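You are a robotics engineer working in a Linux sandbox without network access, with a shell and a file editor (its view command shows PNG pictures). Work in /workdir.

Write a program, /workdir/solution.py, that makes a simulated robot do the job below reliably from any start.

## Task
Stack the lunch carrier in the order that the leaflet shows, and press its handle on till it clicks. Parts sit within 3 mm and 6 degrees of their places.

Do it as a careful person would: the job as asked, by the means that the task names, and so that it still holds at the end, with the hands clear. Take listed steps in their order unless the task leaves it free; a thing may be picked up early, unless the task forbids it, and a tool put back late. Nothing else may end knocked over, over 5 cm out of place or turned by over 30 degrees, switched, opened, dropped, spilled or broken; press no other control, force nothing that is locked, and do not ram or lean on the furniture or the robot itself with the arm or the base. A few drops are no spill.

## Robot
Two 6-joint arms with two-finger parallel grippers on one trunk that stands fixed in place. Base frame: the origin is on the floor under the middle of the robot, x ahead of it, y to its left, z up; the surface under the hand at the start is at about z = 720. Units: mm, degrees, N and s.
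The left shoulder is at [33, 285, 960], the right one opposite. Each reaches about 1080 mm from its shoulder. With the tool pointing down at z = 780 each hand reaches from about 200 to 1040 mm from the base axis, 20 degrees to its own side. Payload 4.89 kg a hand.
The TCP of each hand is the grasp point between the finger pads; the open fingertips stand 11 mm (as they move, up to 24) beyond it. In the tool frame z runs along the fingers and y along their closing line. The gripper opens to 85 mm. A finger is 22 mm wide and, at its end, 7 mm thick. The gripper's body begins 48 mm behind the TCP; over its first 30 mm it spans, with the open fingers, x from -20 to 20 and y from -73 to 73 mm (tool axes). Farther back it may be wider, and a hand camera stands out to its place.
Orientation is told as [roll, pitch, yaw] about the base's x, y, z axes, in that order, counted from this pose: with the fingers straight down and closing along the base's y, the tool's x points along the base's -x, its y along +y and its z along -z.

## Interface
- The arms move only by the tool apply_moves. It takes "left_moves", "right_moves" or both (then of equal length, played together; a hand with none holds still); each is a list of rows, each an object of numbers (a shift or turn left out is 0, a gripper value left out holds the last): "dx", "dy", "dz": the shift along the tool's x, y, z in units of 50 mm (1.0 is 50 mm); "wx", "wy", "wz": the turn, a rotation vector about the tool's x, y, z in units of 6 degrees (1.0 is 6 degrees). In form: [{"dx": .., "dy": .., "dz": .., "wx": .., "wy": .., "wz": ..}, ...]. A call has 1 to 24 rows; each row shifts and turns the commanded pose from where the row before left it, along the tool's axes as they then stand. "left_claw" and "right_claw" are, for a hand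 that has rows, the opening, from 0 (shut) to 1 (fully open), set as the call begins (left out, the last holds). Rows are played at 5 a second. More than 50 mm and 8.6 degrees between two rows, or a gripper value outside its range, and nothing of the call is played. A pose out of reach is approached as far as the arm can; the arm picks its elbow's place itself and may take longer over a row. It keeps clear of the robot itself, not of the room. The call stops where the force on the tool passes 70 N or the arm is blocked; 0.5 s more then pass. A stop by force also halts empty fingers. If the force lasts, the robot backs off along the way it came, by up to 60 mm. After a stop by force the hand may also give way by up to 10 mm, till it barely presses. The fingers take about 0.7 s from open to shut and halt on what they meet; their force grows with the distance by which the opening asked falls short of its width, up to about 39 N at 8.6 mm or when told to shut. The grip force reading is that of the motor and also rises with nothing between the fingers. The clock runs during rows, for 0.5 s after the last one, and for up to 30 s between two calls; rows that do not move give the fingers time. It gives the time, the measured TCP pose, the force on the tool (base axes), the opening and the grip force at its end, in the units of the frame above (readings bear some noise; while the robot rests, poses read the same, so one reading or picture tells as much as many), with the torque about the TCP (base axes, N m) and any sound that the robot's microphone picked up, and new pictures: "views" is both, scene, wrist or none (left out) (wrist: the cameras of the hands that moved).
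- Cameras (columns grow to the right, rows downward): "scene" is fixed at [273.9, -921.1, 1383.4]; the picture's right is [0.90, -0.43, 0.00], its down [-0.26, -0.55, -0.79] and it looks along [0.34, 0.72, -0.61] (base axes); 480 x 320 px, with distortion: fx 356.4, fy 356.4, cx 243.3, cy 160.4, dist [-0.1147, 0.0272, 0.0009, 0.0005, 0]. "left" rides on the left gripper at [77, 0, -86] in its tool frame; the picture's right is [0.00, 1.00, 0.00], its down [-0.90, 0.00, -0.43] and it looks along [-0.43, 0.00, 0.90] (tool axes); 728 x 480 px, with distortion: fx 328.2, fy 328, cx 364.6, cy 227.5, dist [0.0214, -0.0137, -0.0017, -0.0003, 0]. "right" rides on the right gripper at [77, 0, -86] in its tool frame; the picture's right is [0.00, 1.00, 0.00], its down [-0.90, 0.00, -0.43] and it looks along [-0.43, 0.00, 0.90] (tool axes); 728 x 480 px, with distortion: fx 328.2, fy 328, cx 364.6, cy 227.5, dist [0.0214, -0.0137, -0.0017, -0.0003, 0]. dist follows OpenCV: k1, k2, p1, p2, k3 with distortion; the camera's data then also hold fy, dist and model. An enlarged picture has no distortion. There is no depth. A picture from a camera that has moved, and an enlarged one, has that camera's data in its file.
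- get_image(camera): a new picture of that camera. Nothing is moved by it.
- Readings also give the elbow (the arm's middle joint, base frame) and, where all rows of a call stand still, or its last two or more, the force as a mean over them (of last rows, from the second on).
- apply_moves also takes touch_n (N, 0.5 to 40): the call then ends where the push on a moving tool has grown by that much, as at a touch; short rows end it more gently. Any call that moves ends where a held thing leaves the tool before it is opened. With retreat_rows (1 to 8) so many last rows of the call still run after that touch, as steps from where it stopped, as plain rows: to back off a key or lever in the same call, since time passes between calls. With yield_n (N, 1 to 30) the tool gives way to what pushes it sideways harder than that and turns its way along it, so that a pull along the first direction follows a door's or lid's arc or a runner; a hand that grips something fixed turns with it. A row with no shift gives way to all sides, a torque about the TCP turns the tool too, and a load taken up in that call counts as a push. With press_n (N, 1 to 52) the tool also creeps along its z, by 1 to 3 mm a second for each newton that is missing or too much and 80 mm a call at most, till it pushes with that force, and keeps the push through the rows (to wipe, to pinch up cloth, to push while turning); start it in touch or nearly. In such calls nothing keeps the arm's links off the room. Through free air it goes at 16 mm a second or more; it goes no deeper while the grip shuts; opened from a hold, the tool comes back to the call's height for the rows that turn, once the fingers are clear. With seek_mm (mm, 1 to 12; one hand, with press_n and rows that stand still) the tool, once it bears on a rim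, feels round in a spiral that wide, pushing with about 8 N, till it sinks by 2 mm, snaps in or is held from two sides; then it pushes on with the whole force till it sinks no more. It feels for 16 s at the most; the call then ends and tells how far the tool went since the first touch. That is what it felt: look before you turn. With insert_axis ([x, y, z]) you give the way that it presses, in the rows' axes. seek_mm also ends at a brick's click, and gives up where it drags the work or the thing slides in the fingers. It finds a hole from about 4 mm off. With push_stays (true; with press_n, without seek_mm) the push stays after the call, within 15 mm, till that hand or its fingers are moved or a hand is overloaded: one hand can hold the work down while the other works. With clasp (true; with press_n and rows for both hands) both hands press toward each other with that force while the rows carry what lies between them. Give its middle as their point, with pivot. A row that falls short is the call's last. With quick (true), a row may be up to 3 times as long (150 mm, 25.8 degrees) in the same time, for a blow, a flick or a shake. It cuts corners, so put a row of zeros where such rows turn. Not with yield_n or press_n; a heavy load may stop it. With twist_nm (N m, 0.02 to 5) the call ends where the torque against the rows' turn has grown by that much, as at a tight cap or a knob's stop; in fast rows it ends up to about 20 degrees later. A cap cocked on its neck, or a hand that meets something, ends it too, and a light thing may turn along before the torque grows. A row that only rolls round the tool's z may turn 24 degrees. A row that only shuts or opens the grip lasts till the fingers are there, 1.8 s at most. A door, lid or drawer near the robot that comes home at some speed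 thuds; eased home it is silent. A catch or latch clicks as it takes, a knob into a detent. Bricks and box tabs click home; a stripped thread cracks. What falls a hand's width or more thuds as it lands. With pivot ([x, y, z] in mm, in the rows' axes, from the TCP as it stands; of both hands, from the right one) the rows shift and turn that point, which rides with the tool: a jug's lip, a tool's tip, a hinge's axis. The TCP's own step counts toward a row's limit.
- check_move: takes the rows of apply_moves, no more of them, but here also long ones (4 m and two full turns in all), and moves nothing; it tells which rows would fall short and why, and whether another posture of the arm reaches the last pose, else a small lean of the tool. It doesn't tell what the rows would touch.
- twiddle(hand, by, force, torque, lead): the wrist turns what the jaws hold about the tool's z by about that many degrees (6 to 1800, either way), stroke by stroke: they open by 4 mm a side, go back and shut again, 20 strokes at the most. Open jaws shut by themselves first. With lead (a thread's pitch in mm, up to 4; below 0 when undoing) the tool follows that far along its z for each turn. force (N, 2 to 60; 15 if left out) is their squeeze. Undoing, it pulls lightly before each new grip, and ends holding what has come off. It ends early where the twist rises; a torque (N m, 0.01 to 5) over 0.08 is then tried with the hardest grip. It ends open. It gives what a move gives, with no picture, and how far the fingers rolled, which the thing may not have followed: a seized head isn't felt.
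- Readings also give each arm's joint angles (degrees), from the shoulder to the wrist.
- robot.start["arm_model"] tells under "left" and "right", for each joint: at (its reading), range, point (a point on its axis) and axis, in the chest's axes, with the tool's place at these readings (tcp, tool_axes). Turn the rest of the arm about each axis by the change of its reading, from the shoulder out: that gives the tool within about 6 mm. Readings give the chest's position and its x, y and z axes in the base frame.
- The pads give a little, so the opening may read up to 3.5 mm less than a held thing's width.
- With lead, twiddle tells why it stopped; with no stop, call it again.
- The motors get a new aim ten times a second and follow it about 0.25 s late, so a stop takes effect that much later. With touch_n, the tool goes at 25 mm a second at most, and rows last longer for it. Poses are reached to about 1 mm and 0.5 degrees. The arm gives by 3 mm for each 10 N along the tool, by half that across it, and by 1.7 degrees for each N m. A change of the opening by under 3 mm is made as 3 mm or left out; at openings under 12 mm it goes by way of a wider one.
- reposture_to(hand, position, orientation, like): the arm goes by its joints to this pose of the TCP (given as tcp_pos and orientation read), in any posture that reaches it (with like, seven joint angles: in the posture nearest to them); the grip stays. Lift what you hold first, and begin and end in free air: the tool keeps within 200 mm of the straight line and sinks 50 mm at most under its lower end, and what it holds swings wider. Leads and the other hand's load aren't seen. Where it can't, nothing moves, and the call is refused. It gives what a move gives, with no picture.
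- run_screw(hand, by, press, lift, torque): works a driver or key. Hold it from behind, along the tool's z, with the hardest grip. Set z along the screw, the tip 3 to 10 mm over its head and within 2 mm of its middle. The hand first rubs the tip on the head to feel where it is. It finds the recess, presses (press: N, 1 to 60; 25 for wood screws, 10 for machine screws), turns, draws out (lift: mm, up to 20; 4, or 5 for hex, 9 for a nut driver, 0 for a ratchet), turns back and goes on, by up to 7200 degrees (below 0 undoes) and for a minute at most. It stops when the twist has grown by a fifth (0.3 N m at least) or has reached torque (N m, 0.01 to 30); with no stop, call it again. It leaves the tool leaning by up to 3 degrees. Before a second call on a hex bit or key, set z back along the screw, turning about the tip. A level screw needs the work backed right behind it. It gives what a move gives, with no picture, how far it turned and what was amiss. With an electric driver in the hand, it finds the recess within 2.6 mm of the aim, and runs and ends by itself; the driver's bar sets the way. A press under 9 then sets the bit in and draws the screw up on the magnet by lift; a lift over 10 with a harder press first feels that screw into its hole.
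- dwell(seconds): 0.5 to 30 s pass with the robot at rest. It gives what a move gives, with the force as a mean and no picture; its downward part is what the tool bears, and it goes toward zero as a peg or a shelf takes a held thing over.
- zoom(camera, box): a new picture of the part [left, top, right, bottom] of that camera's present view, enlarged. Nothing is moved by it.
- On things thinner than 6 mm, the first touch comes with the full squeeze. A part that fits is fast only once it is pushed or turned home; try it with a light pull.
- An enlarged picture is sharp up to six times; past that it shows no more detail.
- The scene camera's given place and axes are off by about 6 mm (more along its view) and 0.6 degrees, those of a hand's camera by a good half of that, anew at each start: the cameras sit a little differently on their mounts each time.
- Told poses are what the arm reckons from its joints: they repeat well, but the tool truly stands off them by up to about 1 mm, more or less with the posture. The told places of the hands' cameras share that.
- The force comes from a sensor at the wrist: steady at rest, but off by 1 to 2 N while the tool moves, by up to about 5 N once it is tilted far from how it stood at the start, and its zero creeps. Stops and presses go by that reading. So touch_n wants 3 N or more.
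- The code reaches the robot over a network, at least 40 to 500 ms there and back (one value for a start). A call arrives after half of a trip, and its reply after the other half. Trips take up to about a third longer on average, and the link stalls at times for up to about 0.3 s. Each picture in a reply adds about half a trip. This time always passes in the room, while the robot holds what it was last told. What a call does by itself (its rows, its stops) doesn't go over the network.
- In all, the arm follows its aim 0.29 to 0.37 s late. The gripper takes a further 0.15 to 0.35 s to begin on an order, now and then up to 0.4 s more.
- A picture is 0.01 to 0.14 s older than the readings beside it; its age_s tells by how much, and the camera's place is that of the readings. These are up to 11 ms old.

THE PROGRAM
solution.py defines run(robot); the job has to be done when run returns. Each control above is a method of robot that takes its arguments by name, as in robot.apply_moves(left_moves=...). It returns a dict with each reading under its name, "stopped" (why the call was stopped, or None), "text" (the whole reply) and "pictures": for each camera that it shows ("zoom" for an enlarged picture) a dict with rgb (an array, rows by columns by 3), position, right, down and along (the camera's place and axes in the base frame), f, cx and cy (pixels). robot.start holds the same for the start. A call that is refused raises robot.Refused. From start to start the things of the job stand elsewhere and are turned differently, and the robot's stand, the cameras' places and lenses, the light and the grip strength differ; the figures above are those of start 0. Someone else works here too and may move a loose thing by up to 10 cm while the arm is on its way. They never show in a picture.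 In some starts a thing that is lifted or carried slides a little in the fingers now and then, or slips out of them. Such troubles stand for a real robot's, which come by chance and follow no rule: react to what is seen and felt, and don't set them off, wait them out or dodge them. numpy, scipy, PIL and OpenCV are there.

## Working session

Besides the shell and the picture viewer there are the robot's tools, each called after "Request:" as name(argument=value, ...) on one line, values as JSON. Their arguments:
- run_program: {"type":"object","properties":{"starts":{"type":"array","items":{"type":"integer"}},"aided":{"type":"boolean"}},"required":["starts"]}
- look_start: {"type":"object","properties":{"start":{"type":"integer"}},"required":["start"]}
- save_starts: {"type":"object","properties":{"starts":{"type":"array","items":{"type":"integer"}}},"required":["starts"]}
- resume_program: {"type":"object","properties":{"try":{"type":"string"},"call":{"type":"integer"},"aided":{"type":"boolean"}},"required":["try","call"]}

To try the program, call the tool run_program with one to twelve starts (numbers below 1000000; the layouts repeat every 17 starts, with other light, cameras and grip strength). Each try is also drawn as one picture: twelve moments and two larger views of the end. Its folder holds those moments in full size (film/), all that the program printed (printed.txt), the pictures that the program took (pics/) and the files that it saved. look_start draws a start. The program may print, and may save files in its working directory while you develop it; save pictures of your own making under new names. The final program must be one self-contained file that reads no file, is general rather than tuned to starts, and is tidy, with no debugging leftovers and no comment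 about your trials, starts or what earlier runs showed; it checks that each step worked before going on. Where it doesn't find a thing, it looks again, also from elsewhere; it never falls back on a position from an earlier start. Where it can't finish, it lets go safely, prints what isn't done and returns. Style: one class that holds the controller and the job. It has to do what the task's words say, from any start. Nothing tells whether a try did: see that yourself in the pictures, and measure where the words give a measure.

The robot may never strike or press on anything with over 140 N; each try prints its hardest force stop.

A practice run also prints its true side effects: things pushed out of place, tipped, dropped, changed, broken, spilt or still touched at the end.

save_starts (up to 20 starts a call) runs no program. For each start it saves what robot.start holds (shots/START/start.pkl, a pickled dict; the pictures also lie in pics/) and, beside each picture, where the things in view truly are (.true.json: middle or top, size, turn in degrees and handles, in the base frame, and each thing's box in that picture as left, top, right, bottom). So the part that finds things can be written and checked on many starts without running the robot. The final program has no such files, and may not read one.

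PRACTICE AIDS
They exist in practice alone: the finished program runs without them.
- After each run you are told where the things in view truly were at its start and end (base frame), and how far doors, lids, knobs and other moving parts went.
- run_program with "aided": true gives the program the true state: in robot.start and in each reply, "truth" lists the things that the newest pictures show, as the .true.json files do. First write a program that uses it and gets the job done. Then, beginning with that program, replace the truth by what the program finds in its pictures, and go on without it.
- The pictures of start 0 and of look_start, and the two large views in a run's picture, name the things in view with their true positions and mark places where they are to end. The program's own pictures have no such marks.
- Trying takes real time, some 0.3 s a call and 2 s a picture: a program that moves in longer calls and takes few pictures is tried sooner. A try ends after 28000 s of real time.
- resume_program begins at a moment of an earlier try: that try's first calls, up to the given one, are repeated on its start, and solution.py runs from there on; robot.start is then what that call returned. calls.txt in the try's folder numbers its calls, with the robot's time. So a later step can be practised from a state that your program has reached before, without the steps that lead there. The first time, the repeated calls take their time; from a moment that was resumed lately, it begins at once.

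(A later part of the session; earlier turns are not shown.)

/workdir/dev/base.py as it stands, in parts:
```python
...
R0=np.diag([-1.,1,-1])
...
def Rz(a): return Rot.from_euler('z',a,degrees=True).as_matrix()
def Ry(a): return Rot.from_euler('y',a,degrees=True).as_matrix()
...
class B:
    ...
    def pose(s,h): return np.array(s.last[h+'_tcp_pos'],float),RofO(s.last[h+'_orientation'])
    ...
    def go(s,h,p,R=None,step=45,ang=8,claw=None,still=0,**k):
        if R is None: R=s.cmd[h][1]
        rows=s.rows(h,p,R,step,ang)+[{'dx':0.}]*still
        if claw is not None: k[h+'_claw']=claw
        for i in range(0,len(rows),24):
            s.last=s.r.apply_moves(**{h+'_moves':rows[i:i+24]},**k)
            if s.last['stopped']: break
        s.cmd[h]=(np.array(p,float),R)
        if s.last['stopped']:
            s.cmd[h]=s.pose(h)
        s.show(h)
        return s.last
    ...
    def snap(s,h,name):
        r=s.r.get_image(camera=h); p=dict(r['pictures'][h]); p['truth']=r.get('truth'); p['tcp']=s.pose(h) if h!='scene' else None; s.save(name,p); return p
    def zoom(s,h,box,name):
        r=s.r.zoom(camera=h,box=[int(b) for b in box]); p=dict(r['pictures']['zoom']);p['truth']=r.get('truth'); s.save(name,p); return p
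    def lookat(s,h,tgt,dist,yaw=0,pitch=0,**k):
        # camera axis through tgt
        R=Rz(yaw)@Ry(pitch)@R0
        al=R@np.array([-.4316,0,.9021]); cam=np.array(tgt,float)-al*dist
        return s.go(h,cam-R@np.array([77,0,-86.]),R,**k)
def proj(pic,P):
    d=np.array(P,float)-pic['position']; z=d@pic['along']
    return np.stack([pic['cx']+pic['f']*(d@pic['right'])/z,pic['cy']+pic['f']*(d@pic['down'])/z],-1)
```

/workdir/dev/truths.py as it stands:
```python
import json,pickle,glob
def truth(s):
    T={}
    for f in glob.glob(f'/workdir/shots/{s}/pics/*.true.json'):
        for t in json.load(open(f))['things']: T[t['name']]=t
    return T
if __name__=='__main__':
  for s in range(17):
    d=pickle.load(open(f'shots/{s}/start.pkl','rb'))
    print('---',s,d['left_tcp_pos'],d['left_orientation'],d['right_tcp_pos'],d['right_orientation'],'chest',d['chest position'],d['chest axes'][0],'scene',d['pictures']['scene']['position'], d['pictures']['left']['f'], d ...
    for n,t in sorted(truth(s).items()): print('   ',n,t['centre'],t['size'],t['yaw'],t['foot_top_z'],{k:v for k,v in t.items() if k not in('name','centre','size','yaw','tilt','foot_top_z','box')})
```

Request:
run_program(starts=[0], aided=true)

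```text
start 0: the program ran to its end; ended at 19 s after 20 calls; force stops 0; side effects: none; picture: runs/002_start0/film.png
truly, at the start (base frame, mm): lunch carrier frame middle [791.0, -211.0, 819.0], turned -150.0 degrees; red lunch tin middle [586.0, -283.0, 747.0], turned -121.0 degrees; blue lunch tin middle [805.0, 66.0, 747.0], turned 28.0 degrees; yellow lunch tin middle [695.0, -519.0, 747.0], turned 49.0 degrees; lunch carrier lid middle [591.0, -17.0, 736.0], turned 177.0 degrees; lunch carrier handle middle [814.0, -73.0, 745.0], turned -16.0 degrees; leaflet middle [1014.0, -200.0, 853.0], turned -90.0 degrees
truly, at the end (base frame, mm): lunch carrier frame middle [791.0, -211.0, 819.0], turned -150.0 degrees; red lunch tin middle [586.0, -283.0, 747.0], turned -121.0 degrees; blue lunch tin middle [805.0, 66.0, 747.0], turned 28.0 degrees; yellow lunch tin middle [695.0, -519.0, 747.0], turned 49.0 degrees; lunch carrier lid middle [591.0, -17.0, 736.0], turned 177.0 degrees; lunch carrier handle middle [814.0, -73.0, 745.0], turned -16.0 degrees
.0, -211.0, 819.0], 'size': [144.0, 104.0, 198.0], 'yaw': -150.0, 'tilt': 0, 'foot_top_z': [720.0, 918.0]}, {'name': 'red lunch tin', 'centre': [586.0, -283.0, 747.0], 'size': [151.0, 112.0, 55.0], 'yaw': -121.0, 'tilt': 0, 'foot_top_z': [720.0, 775.0]}, {'name': 'blue lunch tin', 'centre': [805.0, 66.0, 747.0], 'size': [151.0, 112.0, 55.0], 'yaw': 28.0, 'tilt': 0, 'foot_top_z': [720.0, 775.0]}, {'name': 'yellow lunch tin', 'centre': [695.0, -519.0, 747.0], 'size': [151.0, 112.0, 55.0], 'yaw': 49.0, 'tilt': 0, 'foot_top_z': [720.0, 775.0]}, {'name': 'lunch carrier lid', 'centre': [591.0, -17.0, 736.0], 'size': [112.0, 112.0, 32.0], 'yaw': 177.0, 'tilt': 0, 'foot_top_z': [720.0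, 752.0]}, {'name': 'lunch carrier handle', 'centre': [814.0, -73.0, 745.0], 'size': [150.0, 27.0, 50.0], 'yaw': -16.0, 'tilt': 0, 'foot_top_z': [720.0, 769.0]}, {'name': 'leaflet', 'centre': [1014.0, -200.0, 853.0], 'size': [420.0, 193.0, 265.0], 'yaw': -90.0, 'tilt': 0, 'foot_top_z': [720.0, 985.0]}]
['Refused', 'start']
t 2.0 left [449.7, 399.6, 1050.6] [-0.2, -0.1, -0.1] F [-0.3, -0.3, 0.4] T [0.08, -0.08, 0.01] w 85.2 0.0 stop None {}
t 3.8 right [822.5, -199.1, 1003.5] [-0.1, -29.7, -0.2] F [0.4, -0.3, -0.1] T [0.13, 0.06, 0.04] w 85.2 0.1 stop None {}
clock: 3.8
left_tcp_pos: [450.0, 399.4, 1050.7]
left_orientation: [0.0, 0.0, -0.1]
left_wrist_force: [-0.2, 0.1, 0.1]
left_torque: [0.02, -0.05, -0.01]
left_gripper_width: 85.2
left_grip_force: 0.1
left_joint angles: [-17.1, -16.1, 0.0, 117.3, 101.2, 90.0, -17.2]
left_elbow: [-50.9, 379.0, 1367.9]
right_tcp_pos: [822.5, -199.1, 1003.5]
right_orientation: [-0.1, -29.7, -0.2]
right_wrist_force: [0.4, -0.3, -0.1]
right_torque: [0.13, 0.06, 0.04]
right_gripper_width: 85.2
right_grip_force: 0.1
right_joint angles: [7.6, 31.3, 0.0, 82.6, 143.4, 94.0, 6.8]
right_elbow: [277.8, -384.0, 1323.0]
right joints allow a turn about the tool's z of: [160.0, -180.0]
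chest position: [0.2, -0.1, 960.1]
chest axes: [[1.0, 0.0001, 0.0001], [-0.0001, 1.0, 0.0001], [-0.0001, -0.0001, 1.0]]
t 7.9 right [689.9, -210.5, 1015.9] [0.0, -10.5, -0.2] F [0.6, -0.2, -0.2] T [0.06, 0.08, -0.01] w 85.2 0.1 stop None {}
t 11.4 right [713.6, -73.8, 941.9] [-0.1, -10.2, -0.1] F [0.6, 0.0, 0.3] T [0.05, 0.1, -0.01] w 85.2 0.1 stop None {}
t 15.4 right [486.1, -283.2, 943.9] [-0.2, -9.9, 0.0] F [0.5, 0.2, 0.1] T [0.0, 0.06, -0.02] w 85.2 0.1 stop None {}
t 18.4 right [490.9, -17.1, 932.9] [-0.4, -9.8, 0.0] F [0.5, 0.0, 0.2] T [0.03, 0.07, 0.01] w 85.2 0.0 stop None {}
```

```bash
cd /workdir; ls -R runs/002_start0 | head -80; cat runs/002_start0/calls.txt; python3 -c "
import cv2,glob
for f in sorted(glob.glob('runs/002_start0/**/*z*.png',recursive=True)): print(f,cv2.imread(f).shape)"
```

```text
runs/002_start0:
calls.txt
film
film.png
frame.pkl
frame.png
framez.pkl
framez.png
handle.pkl
handle.png
handlez.pkl
handlez.png
leaf.pkl
leaf.png
leafz0.pkl
leafz0.png
leafz1.pkl
leafz1.png
leafz2.pkl
leafz2.png
leafz3.pkl
leafz3.png
leafz4.pkl
leafz4.png
lid.pkl
lid.png
lidz.pkl
lidz.png
pics
printed.txt
red.pkl
red.png
redz.pkl
redz.png
solution.py

runs/002_start0/film:
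00_0s.png
01_0s.png
02_5s.png
03_5s.png
04_5s.png
05_11s.png
06_11s.png
07_18s.png
08_18s.png
09_18s.png
10_19s.png
11_19s.png

runs/002_start0/pics:
000_left.json
000_left.png
000_right.json
000_right.png
000_scene.json
000_scene.png
003_right.json
003_right.png
004_zoom.json
004_zoom.png
005_zoom.json
005_zoom.png
006_zoom.json
006_zoom.png
008_zoom.json
008_zoom.png
009_zoom.json
009_zoom.png
011_right.json
011_right.png
012_zoom.json
012_zoom.png
015_right.json
015_right.png
016_zoom.json
016_zoom.png
018_right.json
018_right.png
019_zoom.json
1 2.0 s apply_moves
2 3.8 s apply_moves
3 4.1 s get_image
4 4.5 s zoom
5 5.0 s zoom
6 5.4 s zoom
7 5.9 s zoom
8 6.3 s zoom
9 7.9 s apply_moves
10 8.2 s get_image
11 8.7 s zoom
12 11.4 s apply_moves
13 11.7 s get_image
14 12.1 s zoom
15 15.4 s apply_moves
16 15.7 s get_image
17 16.1 s zoom
18 18.4 s apply_moves
19 18.6 s get_image
20 19.0 s zoom
runs/002_start0/framez.png (479, 728, 3)
runs/002_start0/handlez.png (479, 728, 3)
runs/002_start0/leafz0.png (479, 728, 3)
runs/002_start0/leafz1.png (479, 728, 3)
runs/002_start0/leafz2.png (479, 728, 3)
runs/002_start0/leafz3.png (479, 728, 3)
runs/002_start0/leafz4.png (479, 728, 3)
runs/002_start0/lidz.png (479, 728, 3)
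runs/002_start0/pics/004_zoom.png (479, 728, 3)
runs/002_start0/pics/005_zoom.png (479, 728, 3)
runs/002_start0/pics/006_zoom.png (479, 728, 3)
runs/002_start0/pics/008_zoom.png (479, 728, 3)
runs/002_start0/pics/009_zoom.png (479, 728, 3)
runs/002_start0/pics/012_zoom.png (479, 728, 3)
runs/002_start0/pics/016_zoom.png (479, 728, 3)
runs/002_start0/pics/019_zoom.png (479, 728, 3)
runs/002_start0/pics/023_zoom.png (479, 728, 3)
runs/002_start0/redz.png (479, 728, 3)
```

```bash
cd /workdir; cat > dev/mont.py <<'E'
import sys,cv2,numpy as np
out=sys.argv[1]; nc=int(sys.argv[2]); fs=sys.argv[3:]
sc=1.0
if fs[0].startswith('s='): sc=float(fs[0][2:]); fs=fs[1:]
W,H=int(728*sc),int(480*sc)
ims=[]
for f in fs:
    im=cv2.imread(f); k=min(W/im.shape[1],H/im.shape[0]); im=cv2.resize(im,None,fx=k,fy=k,interpolation=cv2.INTER_AREA if k<1 else cv2.INTER_CUBIC)
    c=np.zeros((H,W,3),np.uint8); c[:min(H,im.shape[0]),:min(W,im.shape[1])]=im[:H,:W]
    cv2.putText(c,'/'.join(f.split('/')[-2:])[-40:],(3,12),0,0.4,(0,255,0),1); ims.append(c)
while len(ims)%nc: ims.append(ims[0]*0)
cv2.imwrite(out,np.vstack([np.hstack(ims[i:i+nc]) for i in range(0,len(ims),nc)]))
E
cd runs/002_start0; python3 -c "
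import cv2
for i in range(5):
    cv2.imwrite(f'lr{i}.png',cv2.imread(f'leafz{i}.png')[::-1,::-1])
"; python3 ../../dev/mont.py ../../dev/m.png 2 lr1.png lr2.png lr3.png lr4.png;  python3 ../../dev/mont.py ../../dev/m2.png 2 framez.png handlez.png redz.png lidz.png
```

```text
(no output)
```

View /workdir/dev/m.png

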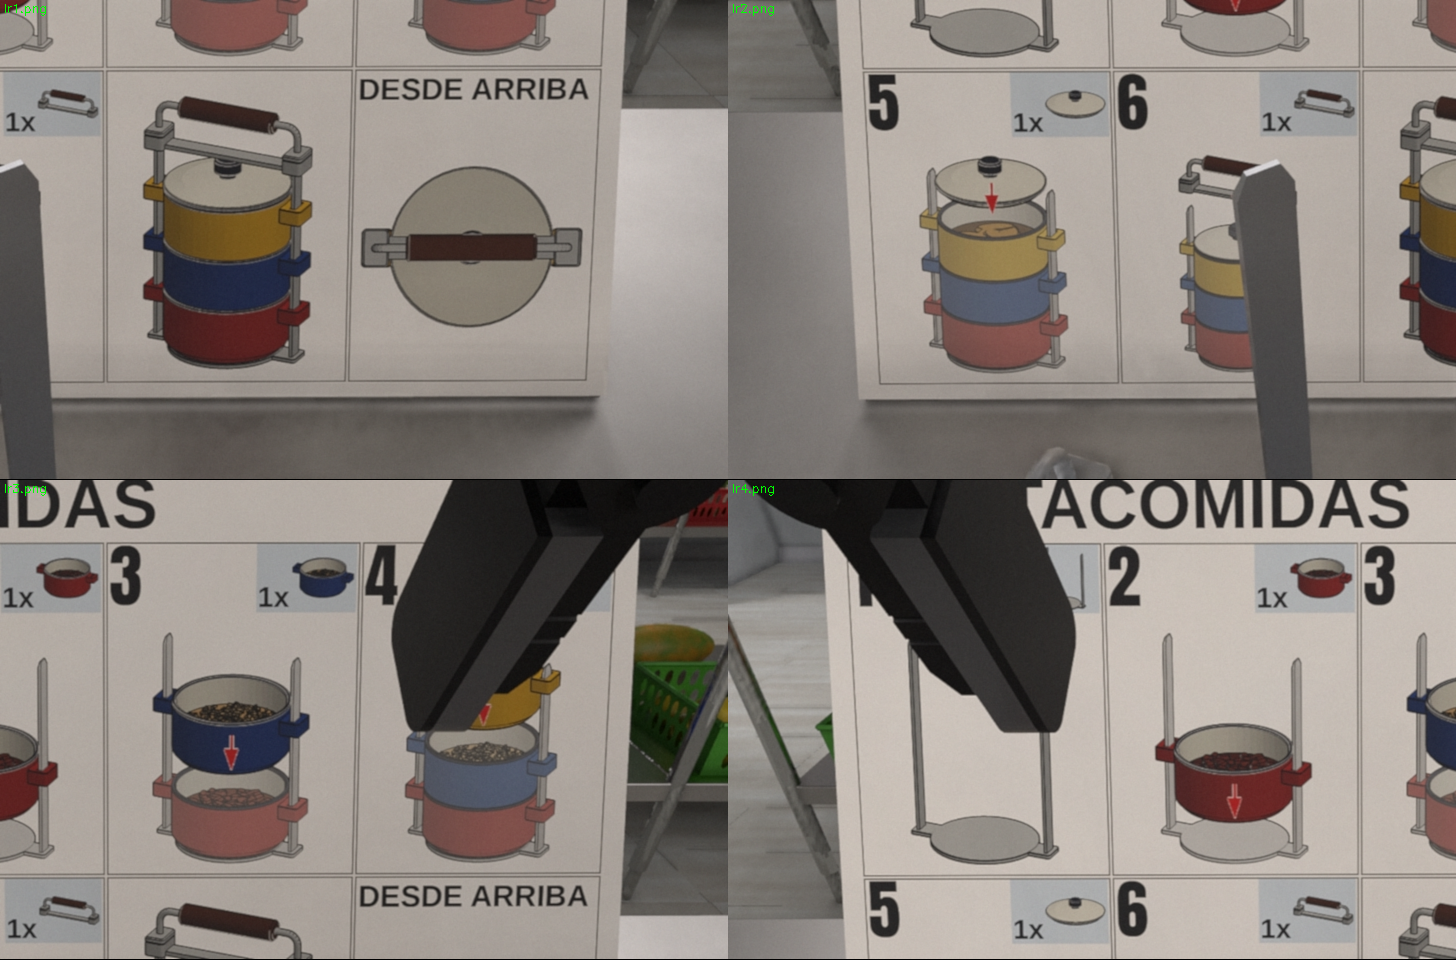

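View /workdir/dev/m2.png

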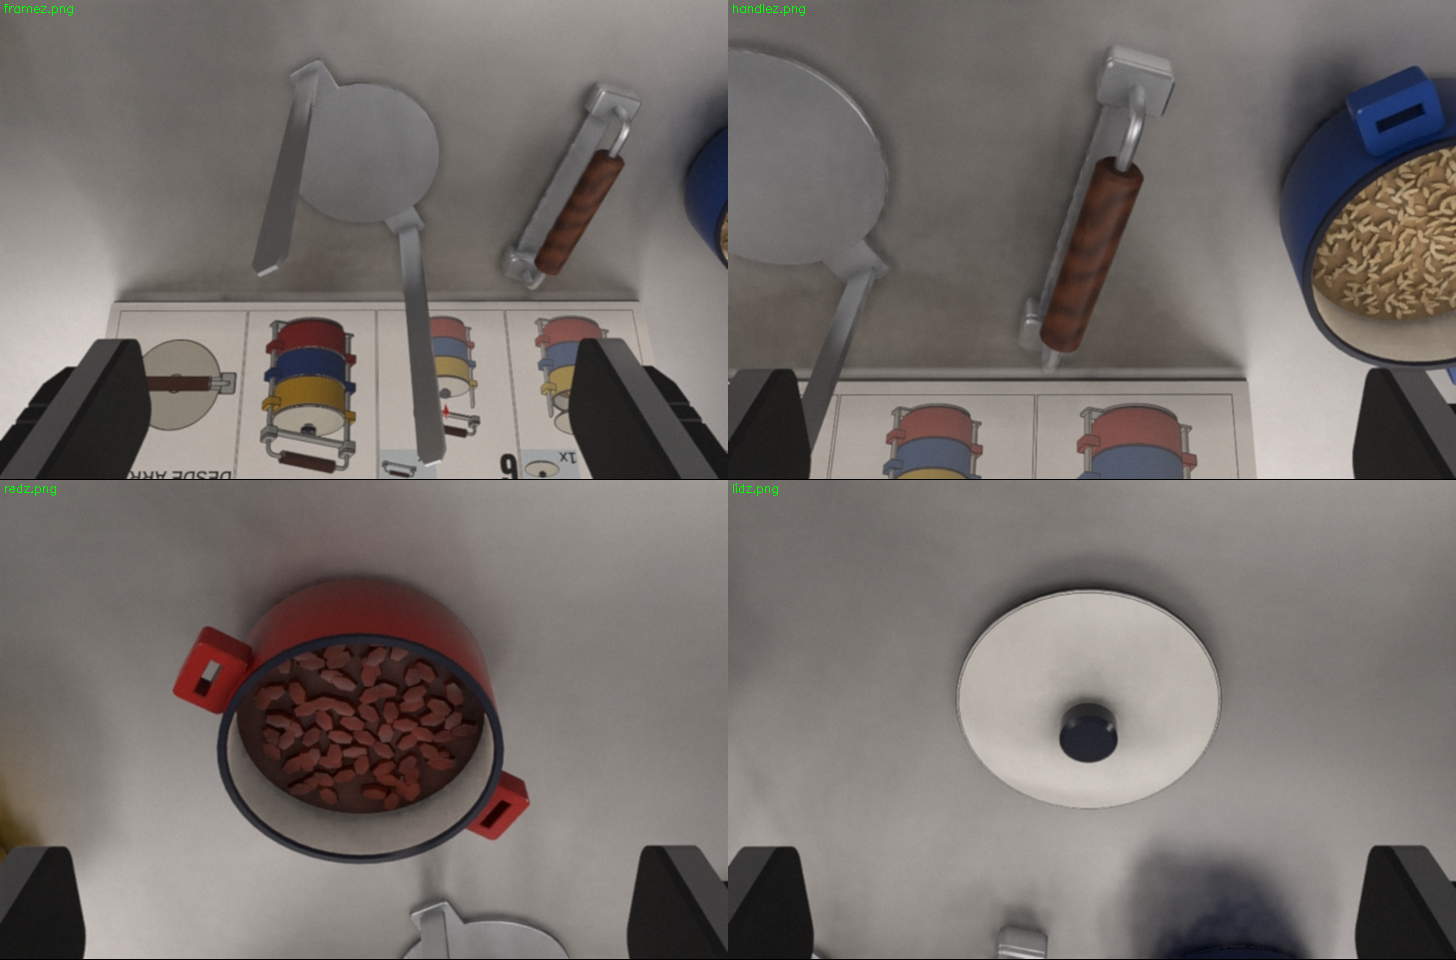

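View /workdir/runs/002_start0/leaf.png

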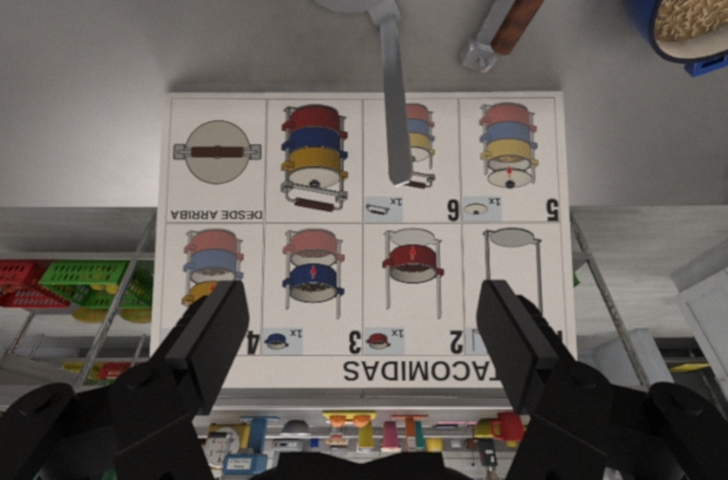

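```bash
cd /workdir; python3 - <<'E'
import sys; sys.path.insert(0,'dev')
from truths import truth
import numpy as np
for s in range(17):
    T=truth(s); o=[]
    for n in ['lunch carrier frame','red lunch tin','blue lunch tin','yellow lunch tin','lunch carrier lid','lunch carrier handle']:
        c=np.array(T[n]['centre'][:2]); o.append('%4d/%4d'%(np.linalg.norm(c-[60,420]),np.linalg.norm(c-[60,-420])))
    print(s,*o,T['lunch carrier handle']['tilt'])
E
cat > dev/e2.py <<'E'
def view(b,h,name,t,d,yaw,pitch,w):
    p,R=b.cmd[h]
    if p[2]<1000: b.go(h,[p[0],p[1],1000])
    R=Rz(yaw)@Ry(pitch)@R0
    al=R@np.array([-.4316,0,.9021]); q=np.array(t,float)-al*d-R@np.array([77,0,-86.])
    y0=b.yaw.get(h,0)
    if abs(yaw-y0)>170: b.go(h,b.cmd[h][0],Rz((yaw+y0)/2)@R0)
    b.yaw[h]=yaw
    b.go(h,[q[0],q[1],max(q[2],1000)],R)
    b.go(h,q,R,still=2)
    p=b.snap(h,name); u=proj(p,t); w=w*328/d
    return b.zoom(h,[u[0]-w*1.5,u[1]-w,u[0]+w*1.5,u[1]+w],name+'z')
def run(robot):
    b=B(robot); b.yaw={}
    b.go('left',[400,500,1050])
    h='right'
    k=0
    for yaw,pitch in [(0,0),(0,25),(90,10),(-90,10),(-150,0),(-31,-45)]:
        view(b,h,f'red{k}',[586,-283,755],260,yaw,pitch,70);k+=1
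    k=0
    for yaw,pitch in [(0,0),(0,25),(90,10),(-90,10),(0,-50)]:
        view(b,h,f'lid{k}',[591,-17,735],260,yaw,pitch,55);k+=1
    k=0
    for yaw,pitch in [(0,0),(0,15),(90,0),(-60,-20),(30,-30),(-150,15)]:
        view(b,h,f'frame{k}',[791,-211,830],340 if pitch>-100 else 340,yaw,pitch,110);k+=1
    k=0
    for yaw,pitch in [(0,0),(0,15),(74,0),(-16,-30)]:
        view(b,h,f'handle{k}',[814,-73,745],300,yaw,pitch,70);k+=1
E
cat dev/base.py dev/e2.py > solution.py
```

```text
0  965/ 760  878/ 543  824/ 889 1133/ 642  687/ 666  900/ 830 0
1  955/ 720 1045/ 576  611/ 693 1251/ 852  827/ 812  856/ 572 100
2 1005/ 697  921/ 508  812/ 937 1162/ 646  585/ 743  763/ 629 100
3  913/ 749  947/ 466  700/ 968 1180/ 694  676/ 585  770/ 775 100
4  821/ 657 1057/ 677  893/1020 1005/ 811  648/ 726  925/ 865 0
5  973/ 780  906/ 577  870/1048 1166/ 780  788/ 662  789/ 844 100
6  989/ 740  849/ 571  720/ 992 1282/ 914  782/ 772  916/ 901 100
7  867/ 749  908/ 488  874/1073 1128/ 700  617/ 733 1003/ 762 100
8  851/ 585  939/ 416  735/ 913 1145/ 639  716/ 718  587/ 550 100
9  893/ 747  942/ 487  799/ 931 1179/ 779  633/ 650  924/ 912 100
10  906/ 771  972/ 540  674/ 803 1099/ 734  743/ 626  814/1039 100
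11  945/ 643  912/ 449  695/ 859 1209/ 643  591/ 635  758/ 739 100
12  933/ 720 1121/ 613  805/ 987 1261/ 897  647/ 622  896/ 832 100
13 1035/ 782  891/ 627  745/1001 1217/ 773  802/ 738  864/ 905 100
14  855/ 552 1026/ 705  681/ 915 1200/ 655  636/ 676  883/ 796 100
15 1026/ 822 1050/ 594  790/1004 1303/ 821  870/ 593  785/ 733 100
16  860/ 656 1145/ 662  869/1002 1301/ 890  718/ 789  931/ 846 100
```

Request:
run_program(starts=[0], aided=true)

```text
start 0: the program ran to its end; ended at 154 s after 104 calls; force stops 0; side effects: none; picture: runs/003_start0/film.png
truly, at the start (base frame, mm): lunch carrier frame middle [791.0, -211.0, 819.0], turned -150.0 degrees; red lunch tin middle [586.0, -283.0, 747.0], turned -121.0 degrees; blue lunch tin middle [805.0, 66.0, 747.0], turned 28.0 degrees; yellow lunch tin middle [695.0, -519.0, 747.0], turned 49.0 degrees; lunch carrier lid middle [591.0, -17.0, 736.0], turned 177.0 degrees; lunch carrier handle middle [814.0, -73.0, 745.0], turned -16.0 degrees; leaflet middle [1014.0, -200.0, 853.0], turned -90.0 degrees
truly, at the end (base frame, mm): lunch carrier frame middle [791.0, -211.0, 819.0], turned -150.0 degrees; red lunch tin middle [586.0, -283.0, 747.0], turned -121.0 degrees; blue lunch tin middle [805.0, 66.0, 747.0], turned 28.0 degrees; yellow lunch tin middle [695.0, -519.0, 747.0], turned 49.0 degrees; lunch carrier lid middle [591.0, -17.0, 736.0], turned 177.0 degrees; lunch carrier handle middle [814.0, -73.0, 745.0], turned -16.0 degrees; leaflet middle [1014.0, -200.0, 853.0], turned -90.0 degrees
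050.4] [0.1, 0.4, 89.9] F [0.4, 0.9, 0.0] T [-0.14, 0.04, -0.01] w 85.2 0.0 stop None {}
t 103.5 right [791.2, -280.3, 1050.2] [0.1, 0.4, 89.8] F [0.4, 0.6, 0.3] T [-0.1, 0.04, -0.02] w 85.2 0.0 stop None {}
t 109.2 right [720.4, -88.3, 1012.6] [-0.3, -20.0, -60.1] F [0.4, -0.1, 0.7] T [0.1, 0.07, 0.0] w 85.2 0.0 stop None {}
t 110.7 right [720.5, -88.3, 1012.6] [-0.3, -19.9, -59.9] F [0.7, -0.3, 0.6] T [0.11, 0.1, -0.01] w 85.2 0.1 stop None {}
t 114.9 right [642.7, -295.7, 1000.5] [0.1, -30.0, 30.0] F [0.8, 0.4, -0.2] T [0.0, 0.12, -0.04] w 85.2 0.0 stop None {}
t 116.4 right [642.6, -295.7, 986.5] [0.1, -29.9, 29.8] F [1.1, 0.7, -0.2] T [-0.03, 0.15, -0.02] w 85.2 0.1 stop None {}
t 118.4 right [643.0, -295.5, 1000.4] [-0.3, -29.6, 30.0] F [0.7, 0.5, -0.5] T [0.0, 0.09, -0.05] w 85.2 0.0 stop None {}
t 121.6 right [643.1, -295.2, 1000.3] [-0.4, -0.1, -60.2] F [0.6, 0.5, 0.3] T [-0.09, 0.07, -0.03] w 85.2 0.2 stop None {}
t 124.9 right [800.2, -205.2, 1059.3] [0.2, 14.5, -149.9] F [0.4, 0.0, -0.4] T [0.0, 0.03, 0.01] w 85.2 0.1 stop None {}
t 126.4 right [800.0, -205.0, 1060.7] [0.2, 14.6, -149.7] F [0.4, 0.4, -0.3] T [-0.04, 0.04, -0.01] w 85.2 0.1 stop None {}
t 131.9 right [761.0, -72.3, 998.6] [-0.3, 0.2, 0.3] F [0.7, 0.3, 0.5] T [-0.05, 0.1, -0.02] w 85.2 0.0 stop None {}
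t 133.6 right [760.9, -73.4, 928.1] [-0.3, 0.2, 0.1] F [0.8, 0.4, 0.2] T [-0.07, 0.1, -0.01] w 85.2 0.0 stop None {}
t 135.8 right [760.9, -72.6, 997.9] [-0.3, 0.2, 0.1] F [0.7, 0.7, -0.3] T [-0.11, 0.11, -0.01] w 85.2 0.1 stop None {}
t 137.2 right [803.2, -72.4, 998.1] [-0.4, 12.5, 0.0] F [0.6, 0.6, 0.1] T [-0.13, 0.05, -0.01] w 85.2 0.2 stop None {}
t 138.9 right [805.3, -73.0, 935.2] [-0.3, 12.7, -0.1] F [0.5, 0.8, 0.2] T [-0.15, 0.04, 0.02] w 85.2 0.1 stop None {}
t 141.2 right [802.9, -72.3, 998.2] [-0.3, 12.5, -0.1] F [0.1, 0.7, -0.1] T [-0.13, -0.01, 0.01] w 85.2 0.0 stop None {}
t 144.1 right [791.3, -123.2, 997.6] [-2.2, -0.2, 74.1] F [0.7, 0.6, 0.0] T [-0.08, 0.09, 0.0] w 85.2 0.1 stop None {}
t 145.8 right [793.6, -123.9, 927.8] [-2.2, -0.2, 74.0] F [0.5, 0.2, -0.2] T [-0.03, 0.06, -0.02] w 85.2 0.0 stop None {}
t 147.9 right [791.1, -123.2, 997.9] [-2.2, -0.2, 74.0] F [0.7, 0.4, -0.3] T [-0.06, 0.09, -0.01] w 85.2 0.1 stop None {}
t 151.2 right [672.9, -34.8, 992.9] [0.3, -32.3, -15.9] F [0.9, -0.2, 0.2] T [0.15, 0.15, -0.01] w 85.2 0.1 stop None {}
t 153.1 right [677.7, -35.6, 871.4] [0.3, -32.1, -15.9] F [0.6, -0.1, 0.5] T [0.11, 0.11, -0.01] w 85.2 0.1 stop None {}
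```

```bash
cd /workdir/runs/003_start0; cut -c1-75 printed.txt | sed -n '1,200p' | awk 'NR%2==1' | head -24; python3 ../../dev/mont.py ../../dev/m.png 3 s=0.7 red0z.png red1z.png red4z.png red5z.png lid1z.png lid4z.png handle0z.png handle2z.png handle3z.png;  python3 ../../dev/mont.py ../../dev/m2.png 3 s=0.7 frame?z.png
```

```text
t 2.4 left [398.9, 499.9, 1050.3] [-0.2, -0.2, -0.1] F [0.0, 0.1, 0.4] T [0
t 5.2 right [550.4, -282.4, 1000.0] [0.0, -0.2, -0.1] F [0.2, 0.1, -0.3] T 
t 9.4 right [550.4, -282.7, 999.8] [0.1, 0.0, -0.1] F [0.3, 0.1, -0.4] T [-
t 13.0 right [617.1, -282.7, 904.8] [0.1, 25.0, 0.0] F [-0.4, 0.7, 0.7] T [
t 18.8 right [586.1, -291.9, 999.7] [0.0, 9.9, 90.3] F [0.5, -0.1, 0.5] T [
t 23.0 right [586.0, -291.8, 1000.4] [0.0, 9.9, 90.2] F [0.2, 0.1, 0.4] T [
t 29.7 right [585.5, -273.7, 999.8] [-0.1, 9.8, -90.1] F [0.4, 0.0, -0.1] T
t 34.2 right [585.7, -273.8, 999.7] [-0.1, 9.7, -90.0] F [0.4, 0.7, -0.4] T
t 38.7 right [616.5, -265.1, 902.7] [0.2, 0.0, -149.9] F [0.5, 0.3, 0.4] T 
t 45.4 right [474.2, -216.2, 1000.0] [-0.5, -45.1, -30.4] F [0.2, -0.9, 0.8
t 50.1 right [474.5, -216.1, 999.9] [-0.6, -45.0, -30.4] F [0.5, -0.5, 0.8]
t 54.4 right [555.9, -16.8, 882.6] [-0.2, 0.2, -0.1] F [0.8, 0.3, 0.2] T [-
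t 58.4 right [622.4, -16.3, 999.3] [-0.1, 25.1, 0.0] F [-0.1, 0.3, 0.9] T [
t 62.7 right [622.1, -16.8, 999.3] [-0.1, 25.0, 0.0] F [0.1, 1.1, 0.2] T [-
t 67.9 right [591.0, -26.1, 885.8] [0.4, 10.2, 90.1] F [0.6, 0.0, 1.1] T [0
t 73.7 right [590.9, -25.8, 999.0] [-0.2, 0.2, -0.2] F [0.7, 0.6, 0.2] T [-
t 78.9 right [590.8, -8.0, 886.0] [0.1, 9.8, -89.8] F [0.6, 0.9, 0.1] T [-0
t 84.9 right [454.7, -16.6, 998.7] [-0.8, -49.9, 0.6] F [0.6, 0.1, 0.1] T [
t 90.1 right [454.2, -16.0, 999.3] [-0.8, -49.8, 0.5] F [0.5, -0.1, 0.1] T 
t 94.1 right [721.1, -210.5, 1050.4] [-0.2, 0.1, 0.2] F [0.2, 0.8, 0.1] T [
t 97.8 right [780.6, -209.1, 1060.7] [-0.4, 15.0, -0.1] F [0.4, 0.6, 0.5] T
t 103.5 right [791.2, -280.3, 1050.2] [0.1, 0.4, 89.8] F [0.4, 0.6, 0.3] T 
t 110.7 right [720.5, -88.3, 1012.6] [-0.3, -19.9, -59.9] F [0.7, -0.3, 0.6
t 116.4 right [642.6, -295.7, 986.5] [0.1, -29.9, 29.8] F [1.1, 0.7, -0.2] 
```

View /workdir/dev/m.png

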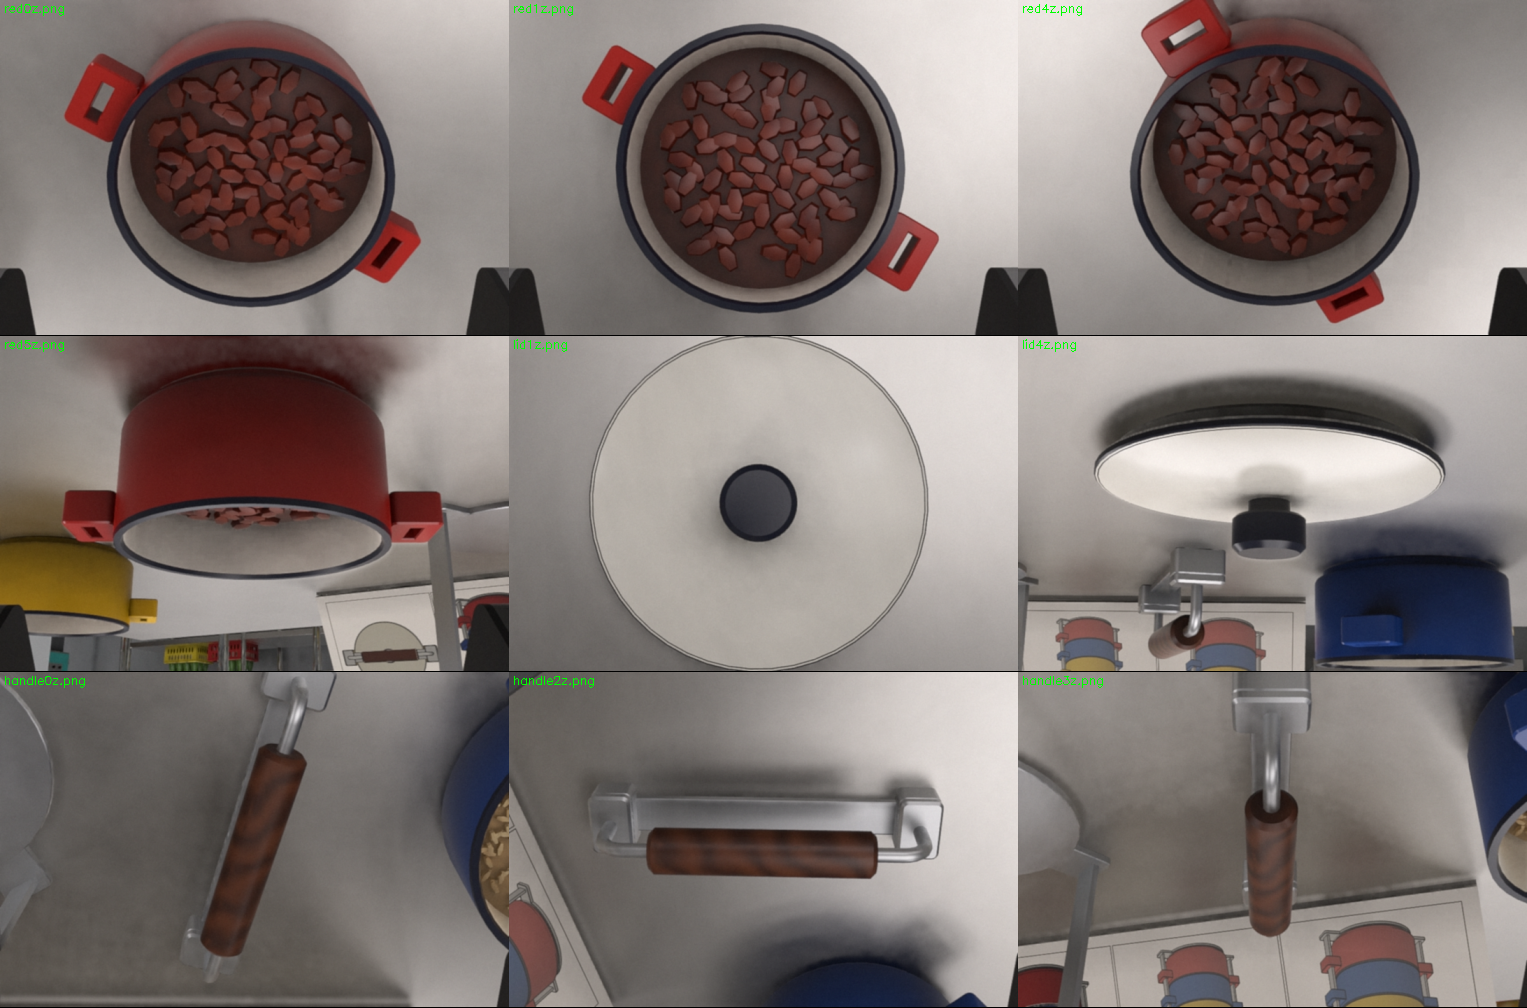

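View /workdir/dev/m2.png

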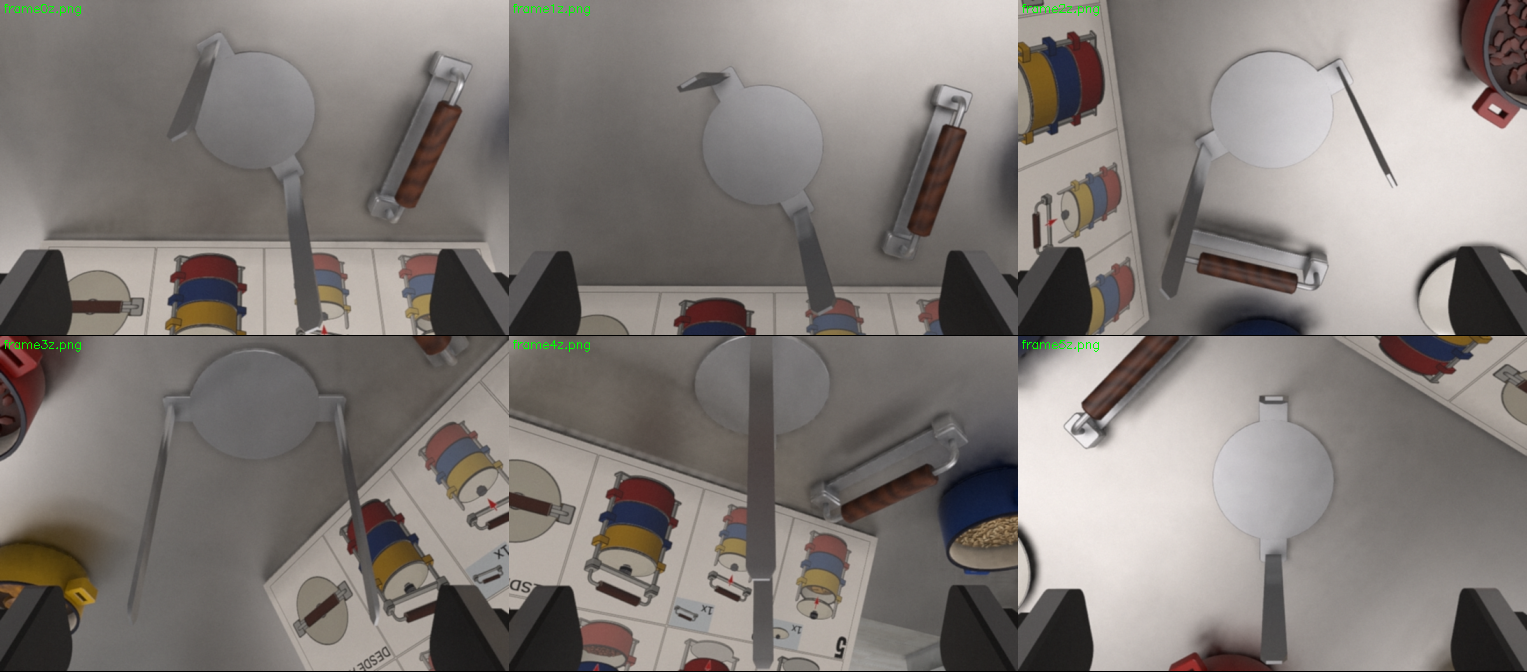

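```bash
cd /workdir; python3 - <<'E'
s=open('dev/base.py').read()
s=s.replace("""        if s.last['stopped']:
            s.cmd[h]=s.pose(h)
""","""        pm,Rm=s.pose(h)
        if s.last['stopped'] or np.linalg.norm(pm-p)>4 or np.degrees(Rot.from_matrix(Rm.T@R).magnitude())>1.3:
            print('RESYNC',[l for l in s.last['text'].split('\\n') if not any(l.startswith(k) for k in('left_','right_','chest','clock'))])
            s.cmd[h]=s.pose(h)
""")
open('dev/base.py','w').write(s)
E
cat > dev/e3.py <<'E'
def zat(b,h,name,t,w):
    p=b.snap(h,name); u=proj(p,t); d=(np.array(t)-p['position'])@p['along']; w=w*328/d
    return b.zoom(h,[max(0,u[0]-w*1.5),max(0,u[1]-w),min(728,u[0]+w*1.5),min(480,u[1]+w)],name+'z')
def run(robot):
    b=B(robot); b.yaw={}
    b.go('left',[400,400,1050])
    h='right'
    k=0
    for yaw,pitch in [(0,0),(0,25),(90,10),(0,-40)]:
        b.go(h,[b.cmd[h][0][0],b.cmd[h][0][1],1000])
        b.lookat(h,[604,-242,732],380,yaw,pitch); b.lookat(h,[604,-242,732],250,yaw,pitch,still=2)
        zat(b,h,f'lying{k}',[604,-242,732],58);k+=1
    b.go(h,[500,-400,1000],R0)
    # red tin
    c=np.array([636,-453,0.]); yaw=21
    R=Rz(yaw)@R0; g=c+R[:,1]*54.3
    b.go(h,g+[0,0,850],R,claw=0.3); b.go(h,g+[0,0,783],R,touch_n=6)
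    b.snap(h,'pre')
    b.go(h,g+[0,0,783],R,claw=0,still=6); print(b.last['text'])
    b.go(h,g+[0,0,850],R,still=3); b.snap(h,'inhand')
    b.go(h,[520,-120,1050],Rz(0)@R0,still=3)
    L=Rz(-90)@Ry(-64.4)@R0
    b.go('left',[520,300,1000],L)
    b.lookat('left',[520,-174,1030],330,-90,-64.4,still=2); zat(b,'left','held0',[520,-174,1040],65)
    b.go(h,[520,-120,1130],still=3); zat(b,'left','held1',[520,-174,1120],65)
    b.go('left',[400,400,1050],L)
    b.go(h,g+[0,0,1000],R);b.go(h,g+[0,0,795],R); b.go(h,g+[0,0,780],R,touch_n=4); b.go(h,b.cmd[h][0],claw=0.3,still=4);b.go(h,g+[0,0,1000],R,claw=0.3)
    # lid
    b.go(h,[764,-15,1000],Rz(30)@R0,claw=0.6); b.go(h,[764,-15,800]); b.go(h,[764,-15,761],touch_n=5); b.go(h,[764,-15,761],claw=0,still=6)
    b.go(h,[764,-15,1000],still=2); b.snap(h,'lidhand')
    b.go(h,[520,-120,1050],Rz(90)@R0,still=3)
    b.lookat('left',[520,-120,1025],300,-90,-64.4,still=2); zat(b,'left','lidheld0',[520,-120,1025],45)
    b.go(h,[520,-120,1130],still=3); zat(b,'left','lidheld1',[520,-120,1105],45)
    b.go('left',[400,400,1050],L)
    b.go(h,[764,-15,1000],Rz(30)@R0);b.go(h,[764,-15,775]);b.go(h,[764,-15,755],touch_n=4); b.go(h,b.cmd[h][0],claw=0.6,still=4);b.go(h,[764,-15,1000])
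    # handle
    R=Rz(-88)@R0
    b.go(h,[604,-242,1000],R,claw=1);b.go(h,[604,-242,790]);b.go(h,[604,-242,744],touch_n=5);b.snap(h,'hpre');b.go(h,[604,-242,744],claw=0,still=6)
    b.go(h,[604,-242,1000],still=2);b.snap(h,'hhand')
    for k,yaw in enumerate([0,180-20]):
        b.go(h,[520,-120,1050],Rz(60*k)@R0)
        b.go(h,[520,-120,1050],Rz(yaw)@R0,still=3)
        b.lookat('left',[520,-120,1038],280,-90,-64.4,still=2); zat(b,'left',f'hheld{k}',[520,-120,1038],55)
        zat(b,'left',f'hheldb{k}',[520+65*np.cos(np.radians(yaw)),-120+65*np.sin(np.radians(yaw)),1038],20)
E
cat dev/base.py dev/e3.py > solution.py
```

```text
(no output)
```

Request:
run_program(starts=[1], aided=true)

```text
start 1: the program ran to its end; ended at 137 s after 82 calls; force stops 0; side effects: none; picture: runs/004_start1/film.png
truly, at the start (base frame, mm): lunch carrier frame middle [756.0, -235.0, 819.0], turned 163.0 degrees; red lunch tin middle [636.0, -453.0, 747.0], turned -159.0 degrees; blue lunch tin middle [557.0, 64.0, 747.0], turned 125.0 degrees; yellow lunch tin middle [909.0, -499.0, 747.0], turned -86.0 degrees; lunch carrier lid middle [764.0, -15.0, 736.0], turned 48.0 degrees; lunch carrier handle middle [604.0, -242.0, 732.0], turned -88.0 degrees
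truly, at the end (base frame, mm): lunch carrier frame middle [756.0, -235.0, 819.0], turned 163.0 degrees; red lunch tin middle [636.0, -453.0, 747.0], turned -160.0 degrees; blue lunch tin middle [557.0, 64.0, 747.0], turned 125.0 degrees; yellow lunch tin middle [909.0, -499.0, 747.0], turned -86.0 degrees; lunch carrier lid middle [765.0, -17.0, 736.0], turned 46.0 degrees; lunch carrier handle middle [576.0, -244.0, 732.0], turned -95.0 degrees
15.3, 774.9] [-0.2, -0.1, 30.1] F [-0.1, -0.1, -0.4] T [0.02, -0.01, 0.0] w 23.7 36.8 stop None {}
RESYNC ["right joints allow a turn about the tool's z of: [180.0, -160.0]", "stopped in row 1 (right hand): the force on the tool changed by as much as was asked; the commanded pose now lies on the row's line, as far along as the tool got"]
t 99.5 right [765.2, -15.5, 760.5] [-0.2, 0.0, 30.1] F [-0.3, -1.0, 0.1] T [0.07, -0.15, -0.01] w 23.7 36.7 stop stopped in row 1 (right hand): the force on the tool changed by as much as was asked; the commanded pose now lies on the row's line, as far along as the tool got {}
t 101.8 right [765.2, -15.5, 760.5] [-0.2, 0.0, 30.1] F [-0.7, -0.5, -0.5] T [0.08, -0.11, 0.01] w 51.1 0.1 stop None {}
t 103.8 right [764.2, -15.6, 999.7] [-0.2, 0.0, 30.1] F [-0.3, -0.9, -0.3] T [0.13, -0.04, 0.02] w 51.1 0.1 stop None {}
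t 107.6 right [602.7, -242.2, 999.8] [0.2, -0.1, -88.2] F [-0.1, 0.3, -0.2] T [-0.02, -0.01, -0.01] w 85.1 0.1 stop None {}
t 109.4 right [603.4, -241.1, 789.9] [0.1, 0.2, -88.1] F [-0.1, 0.2, 0.4] T [-0.03, -0.02, -0.02] w 85.1 0.1 stop None {}
t 112.1 right [603.1, -241.6, 743.7] [0.2, 0.2, -88.1] F [-0.2, -0.6, 0.2] T [0.1, -0.02, 0.02] w 85.1 0.1 stop None {}
t 115.9 right [603.0, -241.6, 744.1] [0.1, 0.2, -88.1] F [0.0, -0.4, 0.4] T [0.06, 0.01, 0.02] w 48.8 34.8 stop None {}
RESYNC ["right joints allow a turn about the tool's z of: [80.0, -260.0]", 'heard: thud', 'stopped in row 6 (right hand): the held thing left the tool; the commanded pose is now the measured one']
t 117.9 right [602.8, -241.8, 990.5] [-0.2, 0.1, -88.1] F [-0.2, 0.0, -0.1] T [0.01, -0.03, -0.02] w 15.2 1.8 stop stopped in row 6 (right hand): the held thing left the tool; the commanded pose is now the measured one {'heard': 'thud'}
t 121.5 right [519.7, -120.4, 1049.5] [0.0, 0.2, 0.0] F [0.3, -0.9, 0.0] T [0.15, 0.03, -0.01] w 0.0 27.9 stop None {}
t 123.1 right [519.8, -120.3, 1049.7] [0.0, 0.3, -0.1] F [0.0, -1.0, 0.2] T [0.15, -0.01, -0.01] w 0.0 28.1 stop None {}
t 126.1 left [519.4, 49.7, 1070.7] [-0.1, -64.5, -90.0] F [-1.0, -0.2, 1.1] T [0.22, -0.09, 0.14] w 85.1 0.0 stop None {}
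t 130.0 right [519.7, -120.4, 1049.9] [0.1, -0.2, 59.9] F [0.6, 0.3, 0.2] T [-0.01, 0.09, 0.0] w 0.0 27.9 stop None {}
t 134.0 right [519.7, -120.3, 1049.6] [0.1, -0.1, 160.0] F [0.0, -0.7, 0.2] T [0.1, 0.0, 0.0] w 0.0 27.8 stop None {}
t 135.5 left [519.5, 49.7, 1070.8] [0.0, -64.5, -90.0] F [-1.1, -0.1, 1.3] T [0.24, -0.09, 0.15] w 85.1 0.1 stop None {}
```

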